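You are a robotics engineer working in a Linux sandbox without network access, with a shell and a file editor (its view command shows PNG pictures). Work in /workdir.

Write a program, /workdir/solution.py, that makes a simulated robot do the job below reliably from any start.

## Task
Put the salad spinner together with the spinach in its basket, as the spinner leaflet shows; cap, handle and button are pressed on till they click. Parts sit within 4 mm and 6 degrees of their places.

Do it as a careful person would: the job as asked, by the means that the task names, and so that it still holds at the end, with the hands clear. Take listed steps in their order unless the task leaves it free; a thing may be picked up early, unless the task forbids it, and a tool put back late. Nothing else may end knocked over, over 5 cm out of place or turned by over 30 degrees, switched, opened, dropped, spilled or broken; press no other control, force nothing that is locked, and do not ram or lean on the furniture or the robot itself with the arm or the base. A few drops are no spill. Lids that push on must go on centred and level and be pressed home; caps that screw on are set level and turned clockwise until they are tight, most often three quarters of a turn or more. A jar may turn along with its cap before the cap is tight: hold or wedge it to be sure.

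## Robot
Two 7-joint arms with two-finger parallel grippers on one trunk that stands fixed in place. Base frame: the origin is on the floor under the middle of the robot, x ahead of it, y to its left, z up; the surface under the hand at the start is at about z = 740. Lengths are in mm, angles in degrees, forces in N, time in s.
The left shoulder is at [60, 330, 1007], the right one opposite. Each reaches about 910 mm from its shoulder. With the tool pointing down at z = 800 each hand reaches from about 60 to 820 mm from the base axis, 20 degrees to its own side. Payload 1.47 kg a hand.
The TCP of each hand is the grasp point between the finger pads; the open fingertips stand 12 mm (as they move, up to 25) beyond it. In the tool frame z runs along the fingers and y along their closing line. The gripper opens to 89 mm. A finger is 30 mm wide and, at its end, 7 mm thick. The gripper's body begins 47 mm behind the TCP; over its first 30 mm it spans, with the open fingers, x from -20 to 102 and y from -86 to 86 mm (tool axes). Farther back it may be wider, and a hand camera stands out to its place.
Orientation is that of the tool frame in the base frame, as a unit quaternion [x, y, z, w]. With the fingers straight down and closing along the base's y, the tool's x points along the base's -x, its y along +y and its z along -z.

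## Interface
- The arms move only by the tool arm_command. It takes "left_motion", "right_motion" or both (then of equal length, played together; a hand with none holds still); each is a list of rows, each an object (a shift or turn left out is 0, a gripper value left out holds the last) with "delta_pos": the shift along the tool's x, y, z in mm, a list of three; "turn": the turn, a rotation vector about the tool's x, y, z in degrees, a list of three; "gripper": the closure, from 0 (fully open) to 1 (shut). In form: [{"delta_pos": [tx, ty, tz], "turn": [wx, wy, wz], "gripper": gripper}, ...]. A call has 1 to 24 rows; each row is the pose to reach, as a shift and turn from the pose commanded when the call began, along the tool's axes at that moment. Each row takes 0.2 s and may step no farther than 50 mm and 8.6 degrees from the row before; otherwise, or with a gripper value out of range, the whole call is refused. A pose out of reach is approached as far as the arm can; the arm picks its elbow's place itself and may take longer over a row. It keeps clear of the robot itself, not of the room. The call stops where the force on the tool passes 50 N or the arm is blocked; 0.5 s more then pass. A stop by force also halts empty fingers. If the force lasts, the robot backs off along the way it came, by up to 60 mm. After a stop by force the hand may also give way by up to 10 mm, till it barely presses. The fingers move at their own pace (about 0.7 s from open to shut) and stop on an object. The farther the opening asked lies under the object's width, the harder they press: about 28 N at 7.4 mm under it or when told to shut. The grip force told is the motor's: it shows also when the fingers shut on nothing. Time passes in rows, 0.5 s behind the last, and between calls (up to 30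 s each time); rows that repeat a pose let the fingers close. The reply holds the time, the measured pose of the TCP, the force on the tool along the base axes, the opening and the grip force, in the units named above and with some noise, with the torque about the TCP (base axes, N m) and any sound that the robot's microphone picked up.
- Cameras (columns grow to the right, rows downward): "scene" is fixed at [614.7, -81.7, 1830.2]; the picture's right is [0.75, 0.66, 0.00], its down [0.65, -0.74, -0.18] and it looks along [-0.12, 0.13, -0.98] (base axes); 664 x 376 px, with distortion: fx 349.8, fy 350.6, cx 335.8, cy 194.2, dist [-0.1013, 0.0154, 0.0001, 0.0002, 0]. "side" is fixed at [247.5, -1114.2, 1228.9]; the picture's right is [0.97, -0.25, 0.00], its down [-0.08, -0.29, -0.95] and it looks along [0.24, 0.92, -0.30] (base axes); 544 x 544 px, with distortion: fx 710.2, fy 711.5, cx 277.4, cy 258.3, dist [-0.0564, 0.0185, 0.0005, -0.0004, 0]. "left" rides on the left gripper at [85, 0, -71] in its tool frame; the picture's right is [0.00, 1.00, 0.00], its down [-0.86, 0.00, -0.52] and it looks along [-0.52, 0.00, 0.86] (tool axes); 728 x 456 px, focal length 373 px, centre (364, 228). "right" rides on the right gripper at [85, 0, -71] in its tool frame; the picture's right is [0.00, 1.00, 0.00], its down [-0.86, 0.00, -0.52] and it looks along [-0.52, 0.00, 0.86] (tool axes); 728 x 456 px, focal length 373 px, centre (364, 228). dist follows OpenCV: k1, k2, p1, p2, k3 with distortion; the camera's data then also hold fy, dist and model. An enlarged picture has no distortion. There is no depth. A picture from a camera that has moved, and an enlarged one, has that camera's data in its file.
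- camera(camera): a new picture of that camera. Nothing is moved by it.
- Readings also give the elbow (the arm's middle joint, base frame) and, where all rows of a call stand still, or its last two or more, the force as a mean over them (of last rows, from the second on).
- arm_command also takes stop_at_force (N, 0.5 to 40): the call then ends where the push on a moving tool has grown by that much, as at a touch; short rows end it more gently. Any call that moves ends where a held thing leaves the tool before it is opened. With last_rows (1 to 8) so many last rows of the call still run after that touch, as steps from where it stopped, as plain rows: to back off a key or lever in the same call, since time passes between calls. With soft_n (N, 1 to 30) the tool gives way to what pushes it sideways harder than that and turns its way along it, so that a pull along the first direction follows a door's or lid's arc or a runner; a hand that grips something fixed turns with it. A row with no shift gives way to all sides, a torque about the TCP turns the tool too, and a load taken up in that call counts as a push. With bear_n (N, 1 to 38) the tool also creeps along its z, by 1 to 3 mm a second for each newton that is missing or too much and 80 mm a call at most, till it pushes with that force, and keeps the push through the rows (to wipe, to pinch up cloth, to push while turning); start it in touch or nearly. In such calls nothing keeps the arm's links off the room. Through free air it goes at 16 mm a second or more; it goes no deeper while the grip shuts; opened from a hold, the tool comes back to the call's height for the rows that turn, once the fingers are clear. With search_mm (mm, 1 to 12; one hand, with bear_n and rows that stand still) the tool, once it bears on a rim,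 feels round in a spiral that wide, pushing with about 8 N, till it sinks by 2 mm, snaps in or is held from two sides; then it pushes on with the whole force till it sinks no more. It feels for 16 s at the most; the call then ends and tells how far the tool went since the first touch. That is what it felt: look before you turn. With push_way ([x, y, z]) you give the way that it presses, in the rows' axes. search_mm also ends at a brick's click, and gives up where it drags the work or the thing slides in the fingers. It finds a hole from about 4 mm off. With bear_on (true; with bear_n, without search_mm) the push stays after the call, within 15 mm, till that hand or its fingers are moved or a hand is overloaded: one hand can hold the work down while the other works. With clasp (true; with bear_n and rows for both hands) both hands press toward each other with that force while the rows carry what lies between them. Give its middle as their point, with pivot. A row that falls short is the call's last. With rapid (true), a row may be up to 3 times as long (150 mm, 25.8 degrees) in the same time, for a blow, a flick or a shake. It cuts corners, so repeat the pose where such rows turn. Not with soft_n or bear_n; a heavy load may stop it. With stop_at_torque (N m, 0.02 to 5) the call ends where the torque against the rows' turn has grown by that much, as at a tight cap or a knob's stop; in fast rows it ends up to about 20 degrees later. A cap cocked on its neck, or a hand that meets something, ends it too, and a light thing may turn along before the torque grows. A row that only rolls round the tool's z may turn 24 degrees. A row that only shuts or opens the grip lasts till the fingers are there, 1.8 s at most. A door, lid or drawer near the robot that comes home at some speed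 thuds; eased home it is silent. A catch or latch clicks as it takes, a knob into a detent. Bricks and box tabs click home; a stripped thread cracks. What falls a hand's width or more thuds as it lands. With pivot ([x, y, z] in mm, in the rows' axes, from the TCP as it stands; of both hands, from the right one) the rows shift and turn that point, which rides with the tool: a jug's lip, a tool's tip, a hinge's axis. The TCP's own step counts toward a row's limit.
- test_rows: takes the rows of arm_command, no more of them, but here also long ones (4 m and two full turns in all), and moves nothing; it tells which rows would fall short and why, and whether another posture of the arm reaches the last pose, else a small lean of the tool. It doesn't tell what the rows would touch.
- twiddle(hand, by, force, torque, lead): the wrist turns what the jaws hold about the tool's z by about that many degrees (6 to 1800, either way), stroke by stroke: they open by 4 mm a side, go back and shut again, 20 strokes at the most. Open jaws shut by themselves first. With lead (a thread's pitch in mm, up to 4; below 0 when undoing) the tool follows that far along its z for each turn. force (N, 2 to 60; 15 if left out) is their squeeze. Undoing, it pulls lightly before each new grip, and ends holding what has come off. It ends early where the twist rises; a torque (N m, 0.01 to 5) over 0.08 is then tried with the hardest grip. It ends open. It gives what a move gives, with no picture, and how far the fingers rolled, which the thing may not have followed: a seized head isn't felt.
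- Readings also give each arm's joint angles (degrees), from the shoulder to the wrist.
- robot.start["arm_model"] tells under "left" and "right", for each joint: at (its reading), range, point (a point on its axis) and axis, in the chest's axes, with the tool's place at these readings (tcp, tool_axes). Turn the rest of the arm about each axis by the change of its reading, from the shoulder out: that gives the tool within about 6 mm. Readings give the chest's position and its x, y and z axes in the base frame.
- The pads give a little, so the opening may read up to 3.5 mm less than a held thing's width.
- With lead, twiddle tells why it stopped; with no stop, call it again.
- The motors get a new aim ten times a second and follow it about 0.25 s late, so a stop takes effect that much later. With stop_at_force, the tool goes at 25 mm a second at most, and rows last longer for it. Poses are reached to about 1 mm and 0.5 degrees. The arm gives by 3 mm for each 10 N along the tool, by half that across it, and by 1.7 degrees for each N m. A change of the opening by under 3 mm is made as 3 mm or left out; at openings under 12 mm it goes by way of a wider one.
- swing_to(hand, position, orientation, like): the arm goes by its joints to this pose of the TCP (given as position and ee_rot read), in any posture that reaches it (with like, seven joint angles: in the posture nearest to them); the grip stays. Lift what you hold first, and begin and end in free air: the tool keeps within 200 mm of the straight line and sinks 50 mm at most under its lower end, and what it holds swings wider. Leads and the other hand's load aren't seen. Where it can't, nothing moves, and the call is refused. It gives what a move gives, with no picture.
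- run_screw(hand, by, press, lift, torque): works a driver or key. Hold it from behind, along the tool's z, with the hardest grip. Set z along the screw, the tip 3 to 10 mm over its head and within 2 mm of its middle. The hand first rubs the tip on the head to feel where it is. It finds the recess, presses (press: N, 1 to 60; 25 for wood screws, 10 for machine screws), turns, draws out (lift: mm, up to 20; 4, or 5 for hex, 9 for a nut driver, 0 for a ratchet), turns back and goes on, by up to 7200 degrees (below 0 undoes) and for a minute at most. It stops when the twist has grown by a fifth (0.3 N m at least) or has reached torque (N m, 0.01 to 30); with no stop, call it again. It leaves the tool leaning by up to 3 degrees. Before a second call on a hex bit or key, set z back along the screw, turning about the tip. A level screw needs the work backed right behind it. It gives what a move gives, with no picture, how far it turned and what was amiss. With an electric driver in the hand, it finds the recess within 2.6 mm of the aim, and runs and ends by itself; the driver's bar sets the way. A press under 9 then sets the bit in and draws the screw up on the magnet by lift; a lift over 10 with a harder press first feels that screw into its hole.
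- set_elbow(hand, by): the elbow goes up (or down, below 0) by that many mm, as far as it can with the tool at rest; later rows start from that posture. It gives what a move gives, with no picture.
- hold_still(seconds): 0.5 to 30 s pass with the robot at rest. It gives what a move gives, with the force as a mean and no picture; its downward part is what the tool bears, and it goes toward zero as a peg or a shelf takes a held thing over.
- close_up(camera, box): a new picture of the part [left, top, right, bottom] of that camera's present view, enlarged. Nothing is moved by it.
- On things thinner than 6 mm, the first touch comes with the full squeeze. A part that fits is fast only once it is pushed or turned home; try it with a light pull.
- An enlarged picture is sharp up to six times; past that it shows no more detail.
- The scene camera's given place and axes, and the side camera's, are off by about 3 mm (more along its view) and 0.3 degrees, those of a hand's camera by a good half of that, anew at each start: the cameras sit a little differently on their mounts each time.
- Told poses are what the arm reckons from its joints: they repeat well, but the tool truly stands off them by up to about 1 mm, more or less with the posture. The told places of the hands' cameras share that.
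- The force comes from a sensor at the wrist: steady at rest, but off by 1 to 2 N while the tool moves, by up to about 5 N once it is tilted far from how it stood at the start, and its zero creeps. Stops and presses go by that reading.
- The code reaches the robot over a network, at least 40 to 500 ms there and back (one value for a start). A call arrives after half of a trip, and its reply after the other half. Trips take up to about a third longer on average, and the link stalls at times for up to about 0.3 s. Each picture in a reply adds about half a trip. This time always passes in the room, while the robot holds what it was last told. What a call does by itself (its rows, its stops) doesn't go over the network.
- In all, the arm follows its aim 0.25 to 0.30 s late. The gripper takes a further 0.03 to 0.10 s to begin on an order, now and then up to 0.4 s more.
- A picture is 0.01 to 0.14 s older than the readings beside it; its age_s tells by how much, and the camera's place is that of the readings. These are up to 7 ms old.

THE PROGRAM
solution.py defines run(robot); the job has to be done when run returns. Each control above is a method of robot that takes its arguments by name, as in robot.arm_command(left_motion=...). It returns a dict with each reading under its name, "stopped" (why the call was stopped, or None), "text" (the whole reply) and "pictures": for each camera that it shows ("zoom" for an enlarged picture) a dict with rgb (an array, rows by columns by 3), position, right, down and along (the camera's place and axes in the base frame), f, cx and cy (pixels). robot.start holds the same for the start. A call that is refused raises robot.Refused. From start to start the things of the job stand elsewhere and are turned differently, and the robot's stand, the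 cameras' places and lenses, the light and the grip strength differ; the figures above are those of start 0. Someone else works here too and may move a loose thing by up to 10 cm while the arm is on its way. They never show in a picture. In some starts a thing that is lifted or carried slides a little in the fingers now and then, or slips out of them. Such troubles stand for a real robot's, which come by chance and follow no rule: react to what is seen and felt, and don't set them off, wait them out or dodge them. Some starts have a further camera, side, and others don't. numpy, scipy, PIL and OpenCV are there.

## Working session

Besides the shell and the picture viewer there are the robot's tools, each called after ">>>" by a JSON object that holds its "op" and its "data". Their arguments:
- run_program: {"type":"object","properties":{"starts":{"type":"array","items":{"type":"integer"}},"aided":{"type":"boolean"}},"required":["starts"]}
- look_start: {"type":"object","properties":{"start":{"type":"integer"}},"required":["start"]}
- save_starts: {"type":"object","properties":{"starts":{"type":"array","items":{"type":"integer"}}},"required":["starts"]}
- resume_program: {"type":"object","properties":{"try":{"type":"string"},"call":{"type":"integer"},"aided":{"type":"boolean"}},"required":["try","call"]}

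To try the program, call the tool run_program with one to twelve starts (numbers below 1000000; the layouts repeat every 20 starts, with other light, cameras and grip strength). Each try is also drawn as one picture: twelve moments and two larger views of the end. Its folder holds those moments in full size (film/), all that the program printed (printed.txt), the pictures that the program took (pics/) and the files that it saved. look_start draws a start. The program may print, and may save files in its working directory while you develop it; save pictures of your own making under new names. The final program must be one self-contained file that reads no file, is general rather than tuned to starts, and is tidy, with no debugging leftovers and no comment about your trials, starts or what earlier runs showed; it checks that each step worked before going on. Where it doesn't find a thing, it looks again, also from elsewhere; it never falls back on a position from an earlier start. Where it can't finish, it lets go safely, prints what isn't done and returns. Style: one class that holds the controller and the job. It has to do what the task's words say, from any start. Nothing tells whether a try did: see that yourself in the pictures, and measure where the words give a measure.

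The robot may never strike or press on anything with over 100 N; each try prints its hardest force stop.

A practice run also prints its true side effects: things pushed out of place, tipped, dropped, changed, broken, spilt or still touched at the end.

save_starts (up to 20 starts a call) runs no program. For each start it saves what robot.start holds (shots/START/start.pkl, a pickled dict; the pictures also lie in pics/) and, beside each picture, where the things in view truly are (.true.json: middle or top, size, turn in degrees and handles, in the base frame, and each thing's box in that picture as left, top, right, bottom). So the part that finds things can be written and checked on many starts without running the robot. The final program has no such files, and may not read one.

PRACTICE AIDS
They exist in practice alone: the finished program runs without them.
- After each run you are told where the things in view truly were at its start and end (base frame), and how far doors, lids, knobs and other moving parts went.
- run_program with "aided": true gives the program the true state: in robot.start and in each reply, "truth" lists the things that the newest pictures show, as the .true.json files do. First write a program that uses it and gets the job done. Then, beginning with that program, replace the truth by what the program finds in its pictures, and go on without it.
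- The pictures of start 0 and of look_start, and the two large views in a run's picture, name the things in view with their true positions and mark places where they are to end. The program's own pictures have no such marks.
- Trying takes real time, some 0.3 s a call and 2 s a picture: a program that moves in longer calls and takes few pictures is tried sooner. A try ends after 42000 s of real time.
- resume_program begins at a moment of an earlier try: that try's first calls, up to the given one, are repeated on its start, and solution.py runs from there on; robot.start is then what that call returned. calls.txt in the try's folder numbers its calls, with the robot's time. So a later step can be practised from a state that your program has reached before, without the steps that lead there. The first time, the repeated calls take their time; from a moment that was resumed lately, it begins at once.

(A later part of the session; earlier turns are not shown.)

```bash
cd /workdir && wc -l src/*.py tails/*.py && ls runs
```

```text
   68 src/a_geometry.py
  113 src/b_shapes.py
   53 src/c_parts.py
  120 src/d_vision.py
  115 src/e_search.py
   86 src/f_arm.py
   79 src/g_plan.py
  530 src/h_job.py
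   46 tails/collect.py
   62 tails/log.py
 1272 total
002_start0
003_start0
004_start0
005_start0
006_start0
007_start0
008_start19
009_start19
010_start2
011_start2
012_start2
013_start6
014_start10
015_start100
015_start101
015_start102
015_start103
015_start104
015_start105
015_start106
015_start107
015_start108
015_start109
015_start111
015_start117
016_start0
017_start0
018_start0
018_start3
```

```bash
cd /workdir && cat src/a_geometry.py src/g_plan.py
```

```text
import re
from types import SimpleNamespace as Record

import cv2
import numpy as np
from scipy import ndimage
from scipy.spatial.transform import Rotation

# ------------------------------------------------------------------ geometry

X, Y, Z = np.eye(3)


def unit(v):
    return v / np.maximum(np.linalg.norm(v, axis=-1, keepdims=True), 1e-12)


def turn(vector):
    """Rotation matrix of a rotation vector in degrees."""
    return Rotation.from_rotvec(vector, degrees=True).as_matrix()


def turn_of(matrix):
    return Rotation.from_matrix(matrix[:3, :3]).as_rotvec(degrees=True)


def frame(place=(0, 0, 0), axes=np.eye(3)):
    pose = np.eye(4)
    pose[:3, :3], pose[:3, 3] = axes, place
    return pose


def upright(place, yaw=0.0):
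    return frame(place, turn(yaw * Z))


def inverse(pose):
    return frame(-pose[:3, :3].T @ pose[:3, 3], pose[:3, :3].T)


def apply(pose, points):
    return np.asarray(points, float) @ pose[:3, :3].T + pose[:3, 3]


def shifted(pose, by):
    return frame(pose[:3, 3] + by, pose[:3, :3])


def bearing(v):
    return np.degrees(np.arctan2(v[1], v[0]))


def heading(angle):
    return np.array([np.cos(np.radians(angle)), np.sin(np.radians(angle)), 0.0])


def wrap(angle, period=360.0):
    return (angle + period / 2) % period - period / 2


def lean(pose):
    """Angle between a thing's own axis and the vertical."""
    return np.degrees(np.arccos(np.clip(pose[2, 2], -1, 1)))


def apart(a, b):
    """Level distance between two poses."""
    return np.linalg.norm(a[:2, 3] - b[:2, 3])


# ------------------------------------------------------------------ the plan

TABLE, TRAY, LID_YAW = 740.0, 744.0, -90.0
FROM_ABOVE, FROM_ANY_SIDE = (0, 12, -12, 24, -24), (0, 12, -12, 24, -24, 90, 75, -75, -90)


def step(name, base, seat, width, low, middle, at=0.0, every=15, pitches=FROM_ABOVE, mark=None, click=False):
    """A part and its seat in the frame of the part that carries it; mark is what shows that seat.

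    The fingers take it where it is so wide, so far out along its x, between the heights low and middle
    and above; they may come at a yaw of every so many degrees and at the given pitches."""
    return Record(name=name, part=PARTS[name], base=base, seat=np.array(seat, float), width=width, low=low,
                  middle=middle, at=at, every=every, pitches=pitches, mark=mark, click=click,
                  pose=None, seated=False)


def leaflet_steps():
    shaft, wheel = part('white', [], PARTS['disc'].key, pitch=90, period=90), PARTS['wheel']
    socket, axle = (part('green', [], [piece]) for piece in PARTS['lid'].key)
    return [
        step('basket', 'bowl', (0, 0, 8), 21, 4.5, 10, pitches=[0]),
        *(step('spinach', 'basket', 31.5 * heading(angle) + 8 * Z, 40, 7.5, 20, pitches=(*FROM_ABOVE, 34, -34))
          for angle in (0, 120, 240)),
        step('disc', 'basket', (0, 0, 66), 8, 25, 32, every=90),
        step('lid', 'disc', (0, 0, 15), 29, 11.5, 19, at=SOCKET, every=180),
        step('gear', 'disc', (0, 0, 25), 24, 7.5, 12, pitches=FROM_ANY_SIDE, mark=shaft),
        step('wheel', 'lid', (AXLE, 0, 10), 7, 15, 20, at=CRANK, mark=axle),
        step('cap', 'wheel', (0, 0, 15), 19, 7.5, 11.5, pitches=FROM_ANY_SIDE, mark=wheel, click=True),
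        step('handle', 'wheel', (CRANK, 0, 14), 23, 17.5, 27.5, pitches=FROM_ANY_SIDE, mark=wheel, click=True),
        step('button', 'lid', (SOCKET, 0, 8), 26, 21.5, 25, pitches=FROM_ANY_SIDE, mark=socket, click=True)]


def grips(thing):
    """The ways to hold a part, as (pitch, tool pose in the part's frame). No pad reaches below thing.low."""
    room = thing.middle - thing.low
    for pitch in thing.pitches:
        c, s, _ = np.abs(heading(pitch))
        deep = min(room / (c + s), 7.5 if c > s else 4.2)
        aside = np.sign(pitch) * np.clip(15.5 - (room - deep * c) / (s + 1e-9), 0, 13)
        for yaw in range(0, 360, thing.every):
            axes = pointing(yaw + 90, pitch)
            yield pitch, frame([thing.at, 0, thing.middle] + axes @ [aside, 0, deep - fingertip(thing.width)], axes)


def lying(part, place, yaw):
    """The pose of a part that lies on its side with its middle over a place and its head towards a yaw."""
    tilts = [turn(yaw * Z) @ turn(tilt * Y) for tilt in np.arange(72, 92, 2)]
    depths = [-((part.cloud - part.height / 2 * Z) @ axes[2]).min() for axes in tilts]
    axes = tilts[np.argmin(depths)]
    return frame(place + min(depths) * Z - axes @ (part.height / 2 * Z), axes)


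def level(pose, height, yaw, period):
    """A pose set upright at a height, with that of its like turns which is nearest to a yaw."""
    return upright([*pose[:2, 3], height], yaw + (wrap(bearing(pose[:3, 0]) - yaw, period) if period else 0))


def middle_of(thing):
    return apply(thing.pose, thing.part.height / 2 * Z)


CELL, AREA = 2.0, np.array([600, 900])


def cells(points):
    """Where points fall in a map of heights that covers the table."""
    return tuple(np.clip(np.round(points[..., :2] / CELL + [0, AREA[1] / 2]).astype(int), 0, AREA - 1).T)


def widened(heights, margin):
    size = 2 * round(margin / CELL) + 1
    return cv2.dilate(heights, cv2.getStructuringElement(cv2.MORPH_ELLIPSE, (size, size)))


def sunk(heights, points):
    """How deep the deepest of some points lies in a map of heights."""
    return (heights[cells(points)] - points[:, 2]).max()
```

```bash
cd /workdir && sed -n 1,420p src/h_job.py
```

```text
# ------------------------------------------------------------------- the job

class SpinnerJob:
    """Finds the parts with the hand cameras and puts them together. Troubles are raised as RuntimeError."""

    def __init__(self, robot):
        self.robot, self.state = robot, dict(robot.start)
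        chest = frame(self.state['chest position'], np.transpose(self.state['chest axes']))
        self.shoulder = {hand: apply(chest, self.state['arm_model'][hand]['point'][1]) for hand in SIDE}
        self.lens = {hand: {} for hand in SIDE}
        self.bowl = Record(name='bowl', part=PARTS['bowl'], pose=None, seated=True)
        self.steps = leaflet_steps()
        self.things = [self.bowl, *self.steps]
        self.named = {thing.name: thing for thing in self.things}
        self.ground = np.full(AREA, TRAY, np.float32)
        self.held, self.clicks, self.shunned = None, 0, []

    # ---- moving

    def tool(self, hand):
        return frame(self.state[hand + '_position'], Rotation.from_quat(self.state[hand + '_ee_rot']).as_matrix())

    def opening(self, hand):
        return self.state[hand + '_opening']

    def command(self, hand, rows, **options):
        """Play some rows. Returns why they were stopped, or None."""
        try:
            reply = self.robot.arm_command(**{hand + '_motion': rows}, **options)
        except self.robot.Refused as refusal:
            raise RuntimeError(f'a move was refused: {refusal}') from None
        self.state.update(reply)
        self.clicks += bool(re.search('heard:.*(snap|click)', reply['text']))
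        if self.held and self.held.hand == hand:
            self.held.thing.pose = self.tool(hand) @ inverse(self.held.grip)
        return reply['stopped']

    def follow(self, hand, path, pace, **options):
        """Go through some poses at so many mm a row. Returns why the hand was stopped, or None."""
        path = in_steps([self.tool(hand), *path], pace)
        for first in range(0, len(path), 20):
            shifts = [inverse(self.tool(hand)) @ pose for pose in path[first:first + 20]]
            rows = [{'delta_pos': shift[:3, 3].tolist(), 'turn': turn_of(shift).tolist()} for shift in shifts]
            stopped = self.command(hand, rows, **options)
            self.check_hold()
            if stopped:
                return stopped
        return None

    def move(self, hand, *path, pace=20):
        stopped = self.follow(hand, path, pace)
        if stopped:
            raise RuntimeError(f'the {hand} arm was stopped: {stopped}')

    def feel(self, hand, goal, pace=2.5, force=3):
        """Go gently towards a pose, till the hand touches something. Returns how far above it the hand is."""
        self.follow(hand, [goal], pace, stop_at_force=force)
        return self.tool(hand)[2, 3] - goal[2, 3]

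    def rise(self, hand, by):
        self.move(hand, shifted(self.tool(hand), by * Z), pace=10)

    def bear(self, hand, force, **options):
        """Push straight down with a force."""
        way = -self.tool(hand)[2, :3]
        self.command(hand, [{'delta_pos': [0, 0, 0]}] * 8, bear_n=force, push_way=way.tolist(), **options)

    def set_fingers(self, hand, opening):
        if abs(opening - self.opening(hand)) > 1.5:
            self.command(hand, [{'gripper': float(np.clip(1 - opening / WIDEST, 0, 1))}])

    def relief(self, but=None):
        """A map of the heights of all that is known to be on the table."""
        heights = self.ground.copy()
        for thing in self.things:
            if thing.pose is not None and thing is not but:
                points = apply(thing.pose, thing.part.cloud)
                np.maximum.at(heights, cells(points), points[:, 2])
        return heights

    def overhead(self, hand, poses):
        """These poses, raised as far as the hand and its load need to pass over everything."""
        load = self.held.thing if self.held and self.held.hand == hand else None
        points = hand_points(self.opening(hand))
        if load:
            points = np.vstack([points, apply(inverse(self.held.grip), load.part.cloud[::7])])
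        tallest = max(thing.pose[2, 3] + thing.part.height for thing in self.things
                      if thing.seated and thing.pose is not None) if self.bowl.pose is not None else TABLE + 200
        heights = np.maximum(widened(self.relief(but=load), 15), tallest) + 18
        return [shifted(pose, max(0, sunk(heights, apply(pose, points))) * Z) for pose in poses]

    def crossing(self, hand, goal):
        """Poses from the hand's to a goal, with the wrist turning the way round that its last joint allows."""
        start, shoulder = self.tool(hand), self.shoulder[hand]
        joint = -SIDE[hand] * self.state[hand + '_joint angles'][6]
        skew = wrap(joint - wrist_roll(shoulder, start))
        last = np.clip(wrap(wrist_roll(shoulder, goal) + skew), -172, 172)
        poses = [(start + share * (goal - start), joint + share * (last - joint)) for share in np.linspace(0, 1, 25)]
        return [rolled(shoulder, pose[:3, 3], unit(pose[:3, 2]), roll - skew) for pose, roll in poses]

    def travel(self, hand, goal, opening=None):
        """Rise above everything, cross over, and come down gently on a pose."""
        for _ in range(3):
            path = self.overhead(hand, self.crossing(hand, goal))
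            if path[0][2, 3] > self.tool(hand)[2, 3] + 3:
                self.move(hand, path[0])
            self.move(hand, *path[1:], pace=35)
            distance, angle = gap(self.tool(hand), self.overhead(hand, [goal])[0])
            if distance < 8 and angle < 4:
                break
        else:
            self.shunned.append(goal)
            raise RuntimeError(f'the {hand} arm cannot reach its goal')
        if opening is not None:
            self.set_fingers(hand, opening)
        if self.tool(hand)[2, 3] > goal[2, 3] + 3 and self.feel(hand, goal, pace=5, force=6) > 4:
            self.shunned.append(goal)
            raise RuntimeError(f'something is in the way of the {hand} hand')

    def effort(self, hand, pose):
        """How awkward a pose is, counting against it that it has failed before."""
        failed = sum(distance < 150 and angle < 20 for distance, angle in (gap(pose, bad) for bad in self.shunned))
        return strain(self.shoulder[hand], pose) + 8 * failed

    def look_at(self, hand, place, distance, slant=0):
        """Bring a hand's camera over a place, with the wrist turned as little as need be."""
        roll = wrist_roll(self.shoulder[hand], self.tool(hand))
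        poses = [looking(place, distance, yaw, slant) for yaw in range(0, 360, 30)]
        self.travel(hand, min(poses, key=lambda pose: self.effort(hand, pose) + strain(self.shoulder[hand], shifted(
            pose, 30 * Z)) + abs(wrist_roll(self.shoulder[hand], pose) - roll) / 90), WIDEST)

    def post(self, hand):
        """Where an idle hand waits, with its camera on the spinner."""
        return looking(self.bowl.pose[:3, 3] + 70 * Z, 450, -90 * SIDE[hand], 55)

    def hand_for(self, place):
        """The hand on the side of a place; the other one is sent to its post."""
        hand = 'left' if place[1] > self.bowl.pose[1, 3] else 'right'
        self.park(OTHER[hand])
        return hand

    def park(self, hand):
        if gap(self.tool(hand), self.post(hand))[0] > 25:
            self.travel(hand, self.post(hand), WIDEST)

    # ---- seeing

    def photo(self, hand):
        picture = self.robot.camera(camera=hand)['pictures'][hand]
        return make_view(picture, self.tool(hand), self.opening(hand), **self.lens[hand])

    def zoom(self, hand, place, radius):
        """An enlarged view of what lies within a radius of a place."""
        local = apply(inverse(self.tool(hand) @ LENS), place)
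        scale = FOCAL / max(local[2], 30)
        half = PICTURE / 2 * np.clip(2 * radius * scale / PICTURE[1], 1 / 6, 1)
        middle = np.clip(scale * local[:2] + PICTURE / 2, half, PICTURE - half)
        box = np.round([*(middle - half), *(middle + half)]).astype(int).tolist()
        picture = self.robot.close_up(camera=hand, box=box)['pictures']['zoom']
        return make_view(picture, self.tool(hand), self.opening(hand), **self.lens[hand])

    def covering(self, thing):
        """The shapes and poses of what may hide a thing on the spinner."""
        load = self.held.thing if self.held else None
        return [(other.part.shape, other.pose) for other in self.things
                if other is not thing and other.name != 'spinach' and (other.seated or other is load)]

    def survey(self):
        """Look down on the table with both hands: fix the cameras, and find the bowl, the parts and the leaflet."""
        views = {}
        for hand in SIDE:
            self.travel(hand, looking(np.array([520, 260 * SIDE[hand], TRAY]), 430, 180, 0), WIDEST)
            picture = self.robot.camera(camera=hand)['pictures'][hand]
            raw = make_view(picture, self.tool(hand), self.opening(hand))
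            self.lens[hand] = {'shift': camera_shift(raw), 'balance': colour_balance(raw)}
            views[hand] = make_view(picture, self.tool(hand), self.opening(hand), **self.lens[hand])
        if not self.search(self.bowl, views, np.array([520, 0, TABLE]), 330):
            raise RuntimeError('the bowl is not to be seen')
        self.bowl.pose = upright([*self.bowl.pose[:2, 3], TABLE], LID_YAW)
        self.fence(self.bowl.pose[0, 3] + 155)
        for thing in self.steps:
            self.search(thing, views, np.array([520, 0, TRAY]), 650)
        self.fence(max([self.bowl.pose[0, 3] + 155] + [
            thing.pose[0, 3] + thing.part.radius + 15 for thing in self.steps
            if thing.pose is not None and abs(thing.pose[1, 3] - self.bowl.pose[1, 3]) < 290]))

    def fence(self, foot):
        """Keep out of the slope behind the bowl on which the leaflet stands."""
        x, y = np.indices(AREA) * CELL
        behind = np.abs(y - AREA[1] * CELL / 2 - self.bowl.pose[1, 3]) < 285
        self.ground = np.float32(np.clip(TABLE + 1.4 * (x - foot) * behind, TRAY, TABLE + 275))

    def search(self, thing, views, centre, reach):
        """Look for a thing in wide views, and make sure of each likely spot in an enlarged one."""
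        found = [(score, place, hand) for hand, view in views.items()
                 for score, place in spots(view, thing.part, centre, reach, most=7)
                 if score > 0.22 and self.room_for(thing, place)]
        for _, place, hand in sorted(found, key=lambda spot: -spot[0])[:4]:
            pose = self.identify(thing, hand, place)
            if pose is not None:
                thing.pose = pose
                return True
        return False

    def room_for(self, thing, place):
        """Whether a place is neither on the leaflet nor that of another thing."""
        return self.ground[cells(place)] < TRAY + 40 and all(
            np.linalg.norm((middle_of(other) - place)[:2]) > min(other.part.radius, thing.part.radius)
            for other in self.things if other is not thing and other.pose is not None)

    def identify(self, thing, hand, place):
        """The pose of a thing that rests at a place, or None if it is not there."""
        part = thing.part
        view = self.zoom(hand, place + part.height / 2 * Z, part.radius + 25)
        score, place = max(spots(view, part, place, 10, most=1), default=(0, place), key=lambda spot: spot[0])
        if thing.name == 'spinach':
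            return upright(place) if score > 0.5 else None
        if thing.name == 'handle':
            guesses = [lying(part, place, yaw) for yaw in range(0, 360, 15)]
            pose, score = measure(view, part, guesses, lattice(np.zeros(3), 6, 1), [2, 2, 1, 2, 2, 8])
        else:
            pose, score = measure(view, part, [upright(place)], lattice(np.zeros(3), 4, 1),
                                  [2, 2, 1, 0.3, 0.3, 5 * bool(part.period)], turn_known=False)
        return pose if score > 0.52 else None

    def inspect(self, hand, thing, reach=7):
        """Measure a thing near where it is thought to be. Returns whether it is there."""
        part, others = thing.part, self.covering(thing)
        view = self.zoom(hand, middle_of(thing), part.radius + part.height / 3 + reach + 5)
        if thing.name == 'spinach':
            score, place = max(spots(view, part, thing.pose[:3, 3], reach + 4, most=1), key=lambda spot: spot[0])
            pose = upright(place)
        else:
            tilt = 2 if lean(thing.pose) > 5 else 0.5
            pose, score = measure(view, part, [thing.pose], lattice(np.zeros(3), reach, 1),
                                  [2, 2, 1, tilt, tilt, 5 * bool(part.period or tilt > 1)], others)
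        if score > 0.4:
            thing.pose = pose
        return score > 0.4

    def find(self, thing):
        """Look for a loose part where it was last, then all over the table. Returns the hand that is to take it."""
        x, y = self.bowl.pose[:2, 3]
        places = [np.array([x + dx, y + side * dy, TRAY]) for dx, dy in ((-30, 270), (90, 430), (-130, 120))
                  for side in (1, -1)]
        if thing.pose is not None:
            last = np.array([*middle_of(thing)[:2], TRAY])
            places = [last, *sorted(places, key=lambda place: np.linalg.norm(place - last))]
        for place in places:
            hand = self.hand_for(place)
            self.look_at(hand, place, 400)
            view = self.photo(hand)
            if self.search(thing, {hand: view}, place, 40) or self.search(thing, {hand: view}, place, 330):
                self.review(thing, hand, view)
                return self.hand_for(middle_of(thing))
        raise RuntimeError(f'the {thing.name} is not to be seen')

    def review(self, thing, hand, view):
        """Follow up those of a thing's neighbours that are no longer where they were."""
        for other in self.steps:
            if other is not thing and not other.seated and other.pose is not None and apart(other.pose, thing.pose) < 220:
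                place = np.array([*middle_of(other)[:2], TRAY])
                if max((score for score, _ in spots(view, other.part, place, 5, most=1)), default=1) < 0.2:
                    self.search(other, {hand: view}, place, 120)

    def watch_spinner(self, hand):
        """See with a hand's camera whether the spinner has been moved, and follow it. Returns whether it has."""
        top = [thing for thing in self.things if thing.seated and thing.part.radius > 50][-1]
        pose = self.spinner_at(hand, top, top.pose[:3, 3])
        if pose is None:
            places = (place for _, place in spots(self.photo(hand), top.part, top.pose[:3, 3], 130, most=3))
            poses = (self.spinner_at(hand, top, place) for place in places)
            pose = next((pose for pose in poses if pose is not None), None)
        if pose is None:
            raise RuntimeError('the spinner is not to be seen')
        if apart(pose, top.pose) < 4.5 and gap(pose, top.pose)[1] < 5:
            return False
        change = pose @ inverse(top.pose)
        for thing in self.things:
            if thing.seated:
                thing.pose = change @ thing.pose
        return True

    def spinner_at(self, hand, top, place):
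        """The pose of the spinner's topmost big part if it is near a place, else None."""
        view = self.zoom(hand, place + top.part.height / 2 * Z, top.part.radius + 30)
        pose, score = measure(view, top.part, [frame(place, top.pose[:3, :3])], lattice(np.zeros(3), 9, 1),
                              [3, 3, 0.5, 0, 0, 5 * bool(top.part.period)], self.covering(top), turn_known=False)
        return level(pose, place[2], bearing(top.pose[:3, 0]), top.part.period) if score > 0.35 else None

    # ---- planning

    def seat_of(self, thing):
        return self.named[thing.base].pose @ frame(thing.seat)

    def crowding(self, but, opening):
        """A function that rates how close a hand at a pose comes to the things on the table."""
        heights, points = self.relief(but), hand_points(opening)
        layers = [(widened(heights, margin), cost) for margin, cost in ((0, 100), (2, 8), (6, 3), (12, 1))]
        return lambda pose: sum(cost for layer, cost in layers if sunk(layer, apply(pose, points)) > 0.5)

    def placings(self, thing, grip):
        """The tool poses that put a part, held in some way, on its seat."""
        if thing.name == 'spinach':
            grip = frame(Z * (thing.middle + apply(inverse(grip), thing.middle * Z)[2]), pointing(0))
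        return [pose @ grip for pose in spun(self.seat_of(thing), range(0, 360, thing.part.period or 15))]

    def rater(self, hand, thing):
        """A function that gives the cost of working at a tool pose with a part."""
        crowding, known = self.crowding(thing, thing.width + 9), {}

        def rate(pose):
            key = (np.round(pose, 2) + 0.0).tobytes()
            if key not in known:
                high = posture(self.shoulder[hand], np.array([*pose[:2, 3], TABLE + 180]), pose[:3, 2])[0]
                cost = self.effort(hand, pose) + 100 * (high > 646)
                known[key] = cost + (crowding(pose) if cost < 100 else 0)
            return known[key]
        return rate

    def plan(self, hand, thing):
        """The best way to hold a part, for taking it as it lies and for putting it on its seat."""
        rate, options = self.rater(hand, thing), []
        for pitch, grip in grips(thing):
            take = thing.pose @ grip
            slant = 180 - lean(take)
            if slant < 40 and abs(take[2, 1]) < 0.3 and rate(take) < 100:
                roll = wrist_roll(self.shoulder[hand], take)
                cost = min(rate(put) + abs(wrist_roll(self.shoulder[hand], put) - roll) / 180
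                           for put in self.placings(thing, grip))
                options.append((cost + rate(take) + slant / 3 + 8 * abs(take[2, 1]) + 3 * (pitch < -45), grip))
        cost, grip = min(options, key=lambda option: option[0], default=(100, None))
        if cost >= 100:
            raise RuntimeError(f'there is no way to take the {thing.name}')
        return grip

    # ---- handling

    def check_hold(self):
        """Raise if the part that should be in the fingers is not."""
        if self.held:
            hand, thing = self.held.hand, self.held.thing
            if self.state[hand + '_grip_force'] < 1 or not -4 < self.opening(hand) - thing.width < 2.5:
                self.held = None
                raise RuntimeError(f'the {thing.name} is not in the fingers')

    def take(self, hand, thing):
        grip = self.plan(hand, thing)
        top = apply(thing.pose, thing.part.cloud)[:, 2].max()
        goal = thing.pose @ grip
        lift = (top + 15 - apply(goal, fingertip(thing.width) * Z)[2]) * Z
        self.travel(hand, shifted(goal, lift), thing.width + 9)
        if not self.inspect(hand, thing):
            raise RuntimeError(f'the {thing.name} is no longer where it was')
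        goal = thing.pose @ grip
        self.move(hand, shifted(goal, lift - 4 * Z), pace=4)
        short = self.feel(hand, goal)
        if short > 3:
            self.shunned.append(goal)
            raise RuntimeError(f'the fingers cannot get down to the {thing.name}')
        self.set_fingers(hand, thing.width - 3.3 if thing.name == 'spinach' else 0)
        self.held = Record(hand=hand, thing=thing, grip=inverse(thing.pose) @ self.tool(hand))
        self.check_hold()
        self.rise(hand, 20)

    def measure_hold(self):
        """See how the part sits in the fingers."""
        hand, thing = self.held.hand, self.held.thing
        if thing.name == 'spinach':
            return
        axes = self.tool(hand)[:3, :3]
        view = self.zoom(hand, middle_of(thing), thing.part.radius + thing.part.height / 3 + 10)
        spin = 4 * (thing.name in ('lid', 'gear', 'wheel'))
        pose, score = measure(view, thing.part, [thing.pose], lattice(np.zeros(3), 4, 0.8, axes.T[:2]),
                              [2, 1, 1, 1, 2, spin], axes=axes, turn_known=thing.name != 'gear')
        if score > 0.3:
            thing.pose, self.held.grip = pose, inverse(pose) @ self.tool(hand)

    def placing(self):
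        hand, thing = self.held.hand, self.held.thing
        rate, now = self.rater(hand, thing), self.tool(hand)
        return min(self.placings(thing, self.held.grip), key=lambda put: rate(put) + gap(now, put)[1] / 60)

    def sight_seat(self, hand, thing):
        """Measure a seat with the camera of the hand that holds its part. Returns whether it is seen."""
        base, mark = self.named[thing.base], thing.mark
        view = self.zoom(hand, apply(base.pose, mark.cloud.mean(0)), 48)
        pose, score = measure(view, mark, [base.pose], lattice(np.zeros(3), 6, 0.75),
                              [2, 2, 0.4, 0, 0, 5 * bool(mark.period)], self.covering(base), turn_known=False)
        if score > 0.35:
            base.pose = level(pose, base.pose[2, 3], bearing(base.pose[:3, 0]), mark.period)
        return score > 0.35

    def put(self):
        hand, thing = self.held.hand, self.held.thing
        for _ in range(4):
            put = self.placing()
            if thing.mark:
                ahead = put[:3, 0] * [1, 1, 0]
                self.travel(hand, shifted(put, 40 * Z - ahead * (50 - (self.seat_of(thing) - put)[:3, 3] @ ahead)))
            else:
                self.travel(hand, self.overhead(hand, [put])[0])
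            self.measure_hold()
            if thing.mark and self.sight_seat(hand, thing) or not self.watch_spinner(OTHER[hand]):
                break
            self.park(OTHER[hand])
        else:
            raise RuntimeError('the spinner does not stay where it is')
        put = min(self.placings(thing, self.held.grip), key=lambda pose: gap(pose, put)[1])
        height = self.tool(hand)[2, 3] - put[2, 3]
        self.move(hand, shifted(put, (height - 3) * Z), pace=12)
        self.move(hand, shifted(put, (height - 8) * Z), pace=3)
        if height > 45 and self.feel(hand, shifted(put, 28 * Z), pace=5, force=5) > 4:
            raise RuntimeError(f'something is in the way of the {thing.name}')
        self.insert(hand, thing, put)
        self.held = None
        self.set_fingers(hand, thing.width + (6 if thing.name == 'spinach' else 9))
        self.rise(hand, 30)
```

```bash
cd /workdir && sed -n 420,540p src/h_job.py; cat tails/log.py; cat build.sh lg.sh rv.py ed.py
```

```text
        self.rise(hand, 30)

    def insert(self, hand, thing, put):
        """Lower a held part onto its seat; if it catches, let it slide in, then feel for the way in."""
        allowed, beyond = (12, 0) if thing.name == 'spinach' else (3.5, 6)
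        self.feel(hand, shifted(put, -beyond * Z), pace=2)
        for options in ({'soft_n': 1}, {'search_mm': 4}):
            if self.tool(hand)[2, 3] - put[2, 3] > allowed:
                self.bear(hand, 7, **options)
                self.bear(hand, 1, soft_n=1)
                self.check_hold()
        if self.tool(hand)[2, 3] - put[2, 3] > allowed:
            self.rise(hand, 25)
            raise RuntimeError(f'the {thing.name} does not go onto its seat')

    def verify(self, hand, thing):
        """See whether a part sits on its seat, and count it to the spinner if it does."""
        seat = self.seat_of(thing)
        if thing.name != 'spinach':
            self.look_at(hand, middle_of(thing), 190 + 1.3 * thing.part.radius, slant=15)
            if not self.inspect(hand, thing, reach=5):
                raise RuntimeError(f'the {thing.name} is not to be seen on its seat')
            if apart(thing.pose, seat) > 4.5 or lean(thing.pose) > 4:
                raise RuntimeError(f'the {thing.name} sits askew')
        else:
            self.look_at(hand, seat[:3, 3], 300)
            self.zoom(hand, self.named['basket'].pose[:3, 3] + 30 * Z, 90)
            thing.pose = seat
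        thing.pose, thing.seated = level(thing.pose, seat[2, 3], bearing(seat[:3, 0]), thing.part.period), True

    def assemble(self, thing):
        if not self.held:
            if not thing.mark and thing.name != 'spinach':
                self.gauge_base(thing)
            self.take(self.find(thing), thing)
        hand, thing.clicks = self.held.hand, self.clicks
        self.put()
        self.verify(hand, thing)

    def gauge_base(self, thing):
        """Measure a seat that its part will hide, with the hand that is going to bring the part."""
        base = self.named[thing.base]
        hand = self.hand_for(middle_of(thing) if thing.pose is not None else self.bowl.pose[:3, 3])
        self.look_at(hand, middle_of(base), 320, slant=10)
        if not self.inspect(hand, base):
            self.watch_spinner(hand)

    def press(self, thing):
        """Press a part down with the shut fingers, harder and harder, till it clicks."""
        if self.clicks > thing.clicks:
            return
        hand = self.hand_for(thing.pose[:3, 3])
        self.look_at(hand, middle_of(thing), 200, slant=15)
        if not self.inspect(hand, thing):
            self.watch_spinner(OTHER[hand])
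            raise RuntimeError(f'the {thing.name} is no longer where it was')
        place = apply(thing.pose, thing.part.height * Z) + fingertip(0) * Z
        roll = wrist_roll(self.shoulder[hand], self.tool(hand))
        goal = min((frame(place, pointing(yaw)) for yaw in range(0, 360, 30)),
                   key=lambda pose: self.effort(hand, pose) + abs(wrist_roll(self.shoulder[hand], pose) - roll) / 90)
        self.travel(hand, shifted(goal, 20 * Z), 0)
        self.move(hand, shifted(goal, 12 * Z), pace=3)
        if not 2 < self.feel(hand, shifted(goal, -6 * Z), pace=2) < 10:
            raise RuntimeError(f'the {thing.name} is not felt where it is seen')
        forces = []
        for force in (8, 14, 20, 26, 32, 38):
            if self.clicks == thing.clicks:
                self.bear(hand, force, soft_n=1)
                forces.append(force)
        for force in (*forces[-2::-1], 1):
            self.bear(hand, force, soft_n=1)
        self.rise(hand, 25)
        if self.clicks == thing.clicks:
            raise RuntimeError(f'the {thing.name} does not click')

    # ---- the whole job

    def persist(self, action, *arguments):
        """Do something, and try again when there is trouble."""
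        for tries_left in range(5, -1, -1):
            try:
                return action(*arguments)
            except RuntimeError as trouble:
                if not tries_left:
                    raise
                print(f'Trying again: {trouble}.')

    def withdraw(self):
        if self.held:
            hand = self.held.hand
            self.held = None
            self.set_fingers(hand, WIDEST)
        if self.bowl.pose is not None:
            for hand in SIDE:
                self.park(hand)

    def run(self):
        try:
            self.persist(self.survey)
            for thing in self.steps:
                self.persist(self.assemble, thing)
                if thing.click:
                    self.persist(self.press, thing)
            print('The salad spinner is together.')
        except RuntimeError as trouble:
            print(f'Stopped because {trouble}. Not in place:', ', '.join(t.name for t in self.steps if not t.seated))
        self.withdraw()


def run(robot):
    SpinnerJob(robot).run()


# ---- development logging
import pickle,sys,time,traceback
np.set_printoptions(precision=1,suppress=True,linewidth=200)
_L=open('log.txt','w',buffering=1); _D=Record(k=0,truth=[],job=None,calls=0)
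def log(*a): _print(*a,file=_L)
_print=print
def print(*a): _print(*a); log('PRINT',*a)
def _kind(part): return [k for k,p in PARTS.items() if p is part or any(part.shape[0] is b for b in p.shape)][0]
def _err(kind,pose):
    h=PARTS[kind].height; c=apply(pose,h/2*Z); T=[t for t in _D.truth if t['name'].endswith(kind)]
    if not T: return 'at %s lean %.1f yaw %.1f'%(pose[:3,3],lean(pose),bearing(pose[:3,0]))
    t=min(T,key=lambda t:np.linalg.norm(t['centre']-c)); p=PARTS[kind].period
    if kind=='bowl': c=apply(pose,47.5*Z)
    return 'err %s yaw %.1f lean %.1f/%s true %s'%(c-t['centre'],wrap(bearing(pose[:3,0])-t['yaw'],p) if p else 0,lean(pose),t['tilt'],t['centre'])
def _caller(n=2): return sys._getframe(n).f_code.co_name
_measure=measure
def measure(view,part,*a,**k):
    pose,s=_measure(view,part,*a,**k)
    log('  MEASURE',_caller(),_caller(3),_kind(part),'#%d'%view.k,'score %.2f'%s,_err(_kind(part),pose))
    pickle.dump((_kind(part),pose,a,{q:v for q,v in k.items()}) if 0 else (_kind(part),pose),open('v%03d.fit'%view.k,'wb'))
    return pose,s
_spots=spots
def spots(view,part,centre,reach,most=4):
    r=_spots(view,part,centre,reach,most)
    log('  SPOTS',_caller(),_kind(part),'#%d'%view.k,reach,*['%.2f@%d,%d'%(s,*p[:2]) for s,p in r[:5]], _err('spinach',upright(r[0][1])) if r and part is PARTS['spinach'] and most==1 else '')
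    return r
_make_view=make_view
def make_view(picture,tool,opening,**k):
    v=_make_view(picture,tool,opening,**k); _D.k+=1; v.k=_D.k
    j=_D.job
    pickle.dump(dict(picture,rgb=cv2.imencode('.jpg',picture['rgb'],[cv2.IMWRITE_JPEG_QUALITY,98,cv2.IMWRITE_JPEG_SAMPLING_FACTOR,cv2.IMWRITE_JPEG_SAMPLING_FACTOR_444])[1],tool=tool,opening=opening,lens=k,truth=_D.truth,
        poses=[(t.name,t.pose,t.seated) for t in j.things],why=(_caller(3),_caller(4))),open('v%03d.pkl'%v.k,'wb'))
    return v
class _Robot:
    def __init__(s,r): s.r=r; s.start=r.start; s.Refused=r.Refused
    def __getattr__(s,n):
        f=getattr(s.r,n)
        def call(**k):
            r=f(**k); _D.calls+=1
            if r.get('truth'): _D.truth=r['truth']
            if n=='arm_command':
                h=[q for q in k if q.endswith('_motion')][0][:-7]; rows=k[h+'_motion']
                extra=['TOUCH' if 'as much as was asked' in l else l[:300] for l in r['text'].split('\n') if not l.startswith(('left_','right_','time','chest','left joints','right joints'))]
                st=[x.name for x in traceback.extract_stack()[-7:-2] if x.name not in('follow','persist','run','move','assemble')]
                T=frame(r[h+'_position'],Rotation.from_quat(r[h+'_ee_rot']).as_matrix())
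                log(_D.calls,'%.0fs'%r['time'],h[0],'/'.join(st),len(rows),np.array(r[h+'_position']),'yaw %.0f lean %.0f'%(wrap(bearing(T[:3,1])-90),180-lean(T)),'F',np.array(r[h+'_contact_force']),'o',r[h+'_opening'],r[h+'_grip_force'],'J',*np.round(r[h+'_joint angles']).astype(int).tolist(),*['%s=%s'%(q,v) for q,v in k.items() if q in('bear_n','search_mm')],extra or '')
            return r
        return call
def _wrap(name,after):
    f=getattr(SpinnerJob,name)
    def g(self,*a,**k):
        r=f(self,*a,**k); after(self,r,*a,**k); return r
    g.__code__=g.__code__.replace(co_name='run'); setattr(SpinnerJob,name,g)
_wrap('sight_seat',lambda s,r,hand,t: log('  SEAT',t.name,'#%d'%_D.k,r,_err(t.base,s.named[t.base].pose)))
_wrap('verify',lambda s,r,hand,t: log('DONE',t.name,_err(t.name,t.pose)))
def run(robot):
    _D.job=j=SpinnerJob(_Robot(robot)); t0=time.process_time()
    try: j.run()
    except Exception: print(traceback.format_exc()[-900:])
    log('cpu',time.process_time()-t0,'calls',_D.calls)
#!/bin/bash
cd /workdir; cat src/[a-y]_*.py $(for t in "$@"; do echo tails/$t.py; done) > solution.py; python3 -m py_compile solution.py
#!/bin/bash
# lg.sh run from to : compact view of a log
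sed -E 's/\["(left|right) joints allow[^"]*"(, )?\]?//; s/stopped in row ([0-9]+) \((left|right) hand\): the force on the tool.*/TOUCH/; s/ J( -?[0-9]+){6}/ J7/; s/  +/ /g' runs/$1*/log.txt | awk -v a=$2 -v b=$3 '/^[0-9]+ /{n=$1} n>=a && n<=b' | cut -c1-${4:-190}
from dev import *
def run_dir(r): return sorted(glob.glob(f'/workdir/runs/{r}*'))[0]
def vload(r,k):
    d=pickle.load(open(f'{run_dir(r)}/v{k:03d}.pkl','rb')); d['rgb']=cv2.imdecode(d['rgb'],1)
    v=make_view(d,d['tool'],d['opening'],**d['lens']); v.truth=d['truth']; v.poses=d['poses']; v.why=d['why']; v.k=k
    try: v.fit=pickle.load(open(f'{run_dir(r)}/v{k:03d}.fit','rb'))
    except FileNotFoundError: v.fit=None
    return v
def show(v,items=None):
    v2=Record(**vars(v)); v2.rgb=np.clip(v.rgb,0,255)
    im=overlay(v2,items if items is not None else [(PARTS[v.fit[0]].shape,v.fit[1])] if v.fit else [])
    cv2.putText(im,f'{v.k} {v.why}',(5,18),0,0.6,(255,0,255),2); return im
if __name__=='__main__':
    ims=[]; r=None
    for a in sys.argv[3:]:
        if ':' in a: r,a=a.split(':')
        ims.append(show(vload(r,int(a))))
    sheet(ims,'/workdir/v.png',int(sys.argv[1]),float(sys.argv[2]))
def sub(p,*pairs):
    p='/workdir/'+p; s=open(p).read()
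    for a,b in zip(pairs[::2],pairs[1::2]):
        assert s.count(a)==1,(p,a,s.count(a)); s=s.replace(a,b)
    open(p,'w').write(s)
```

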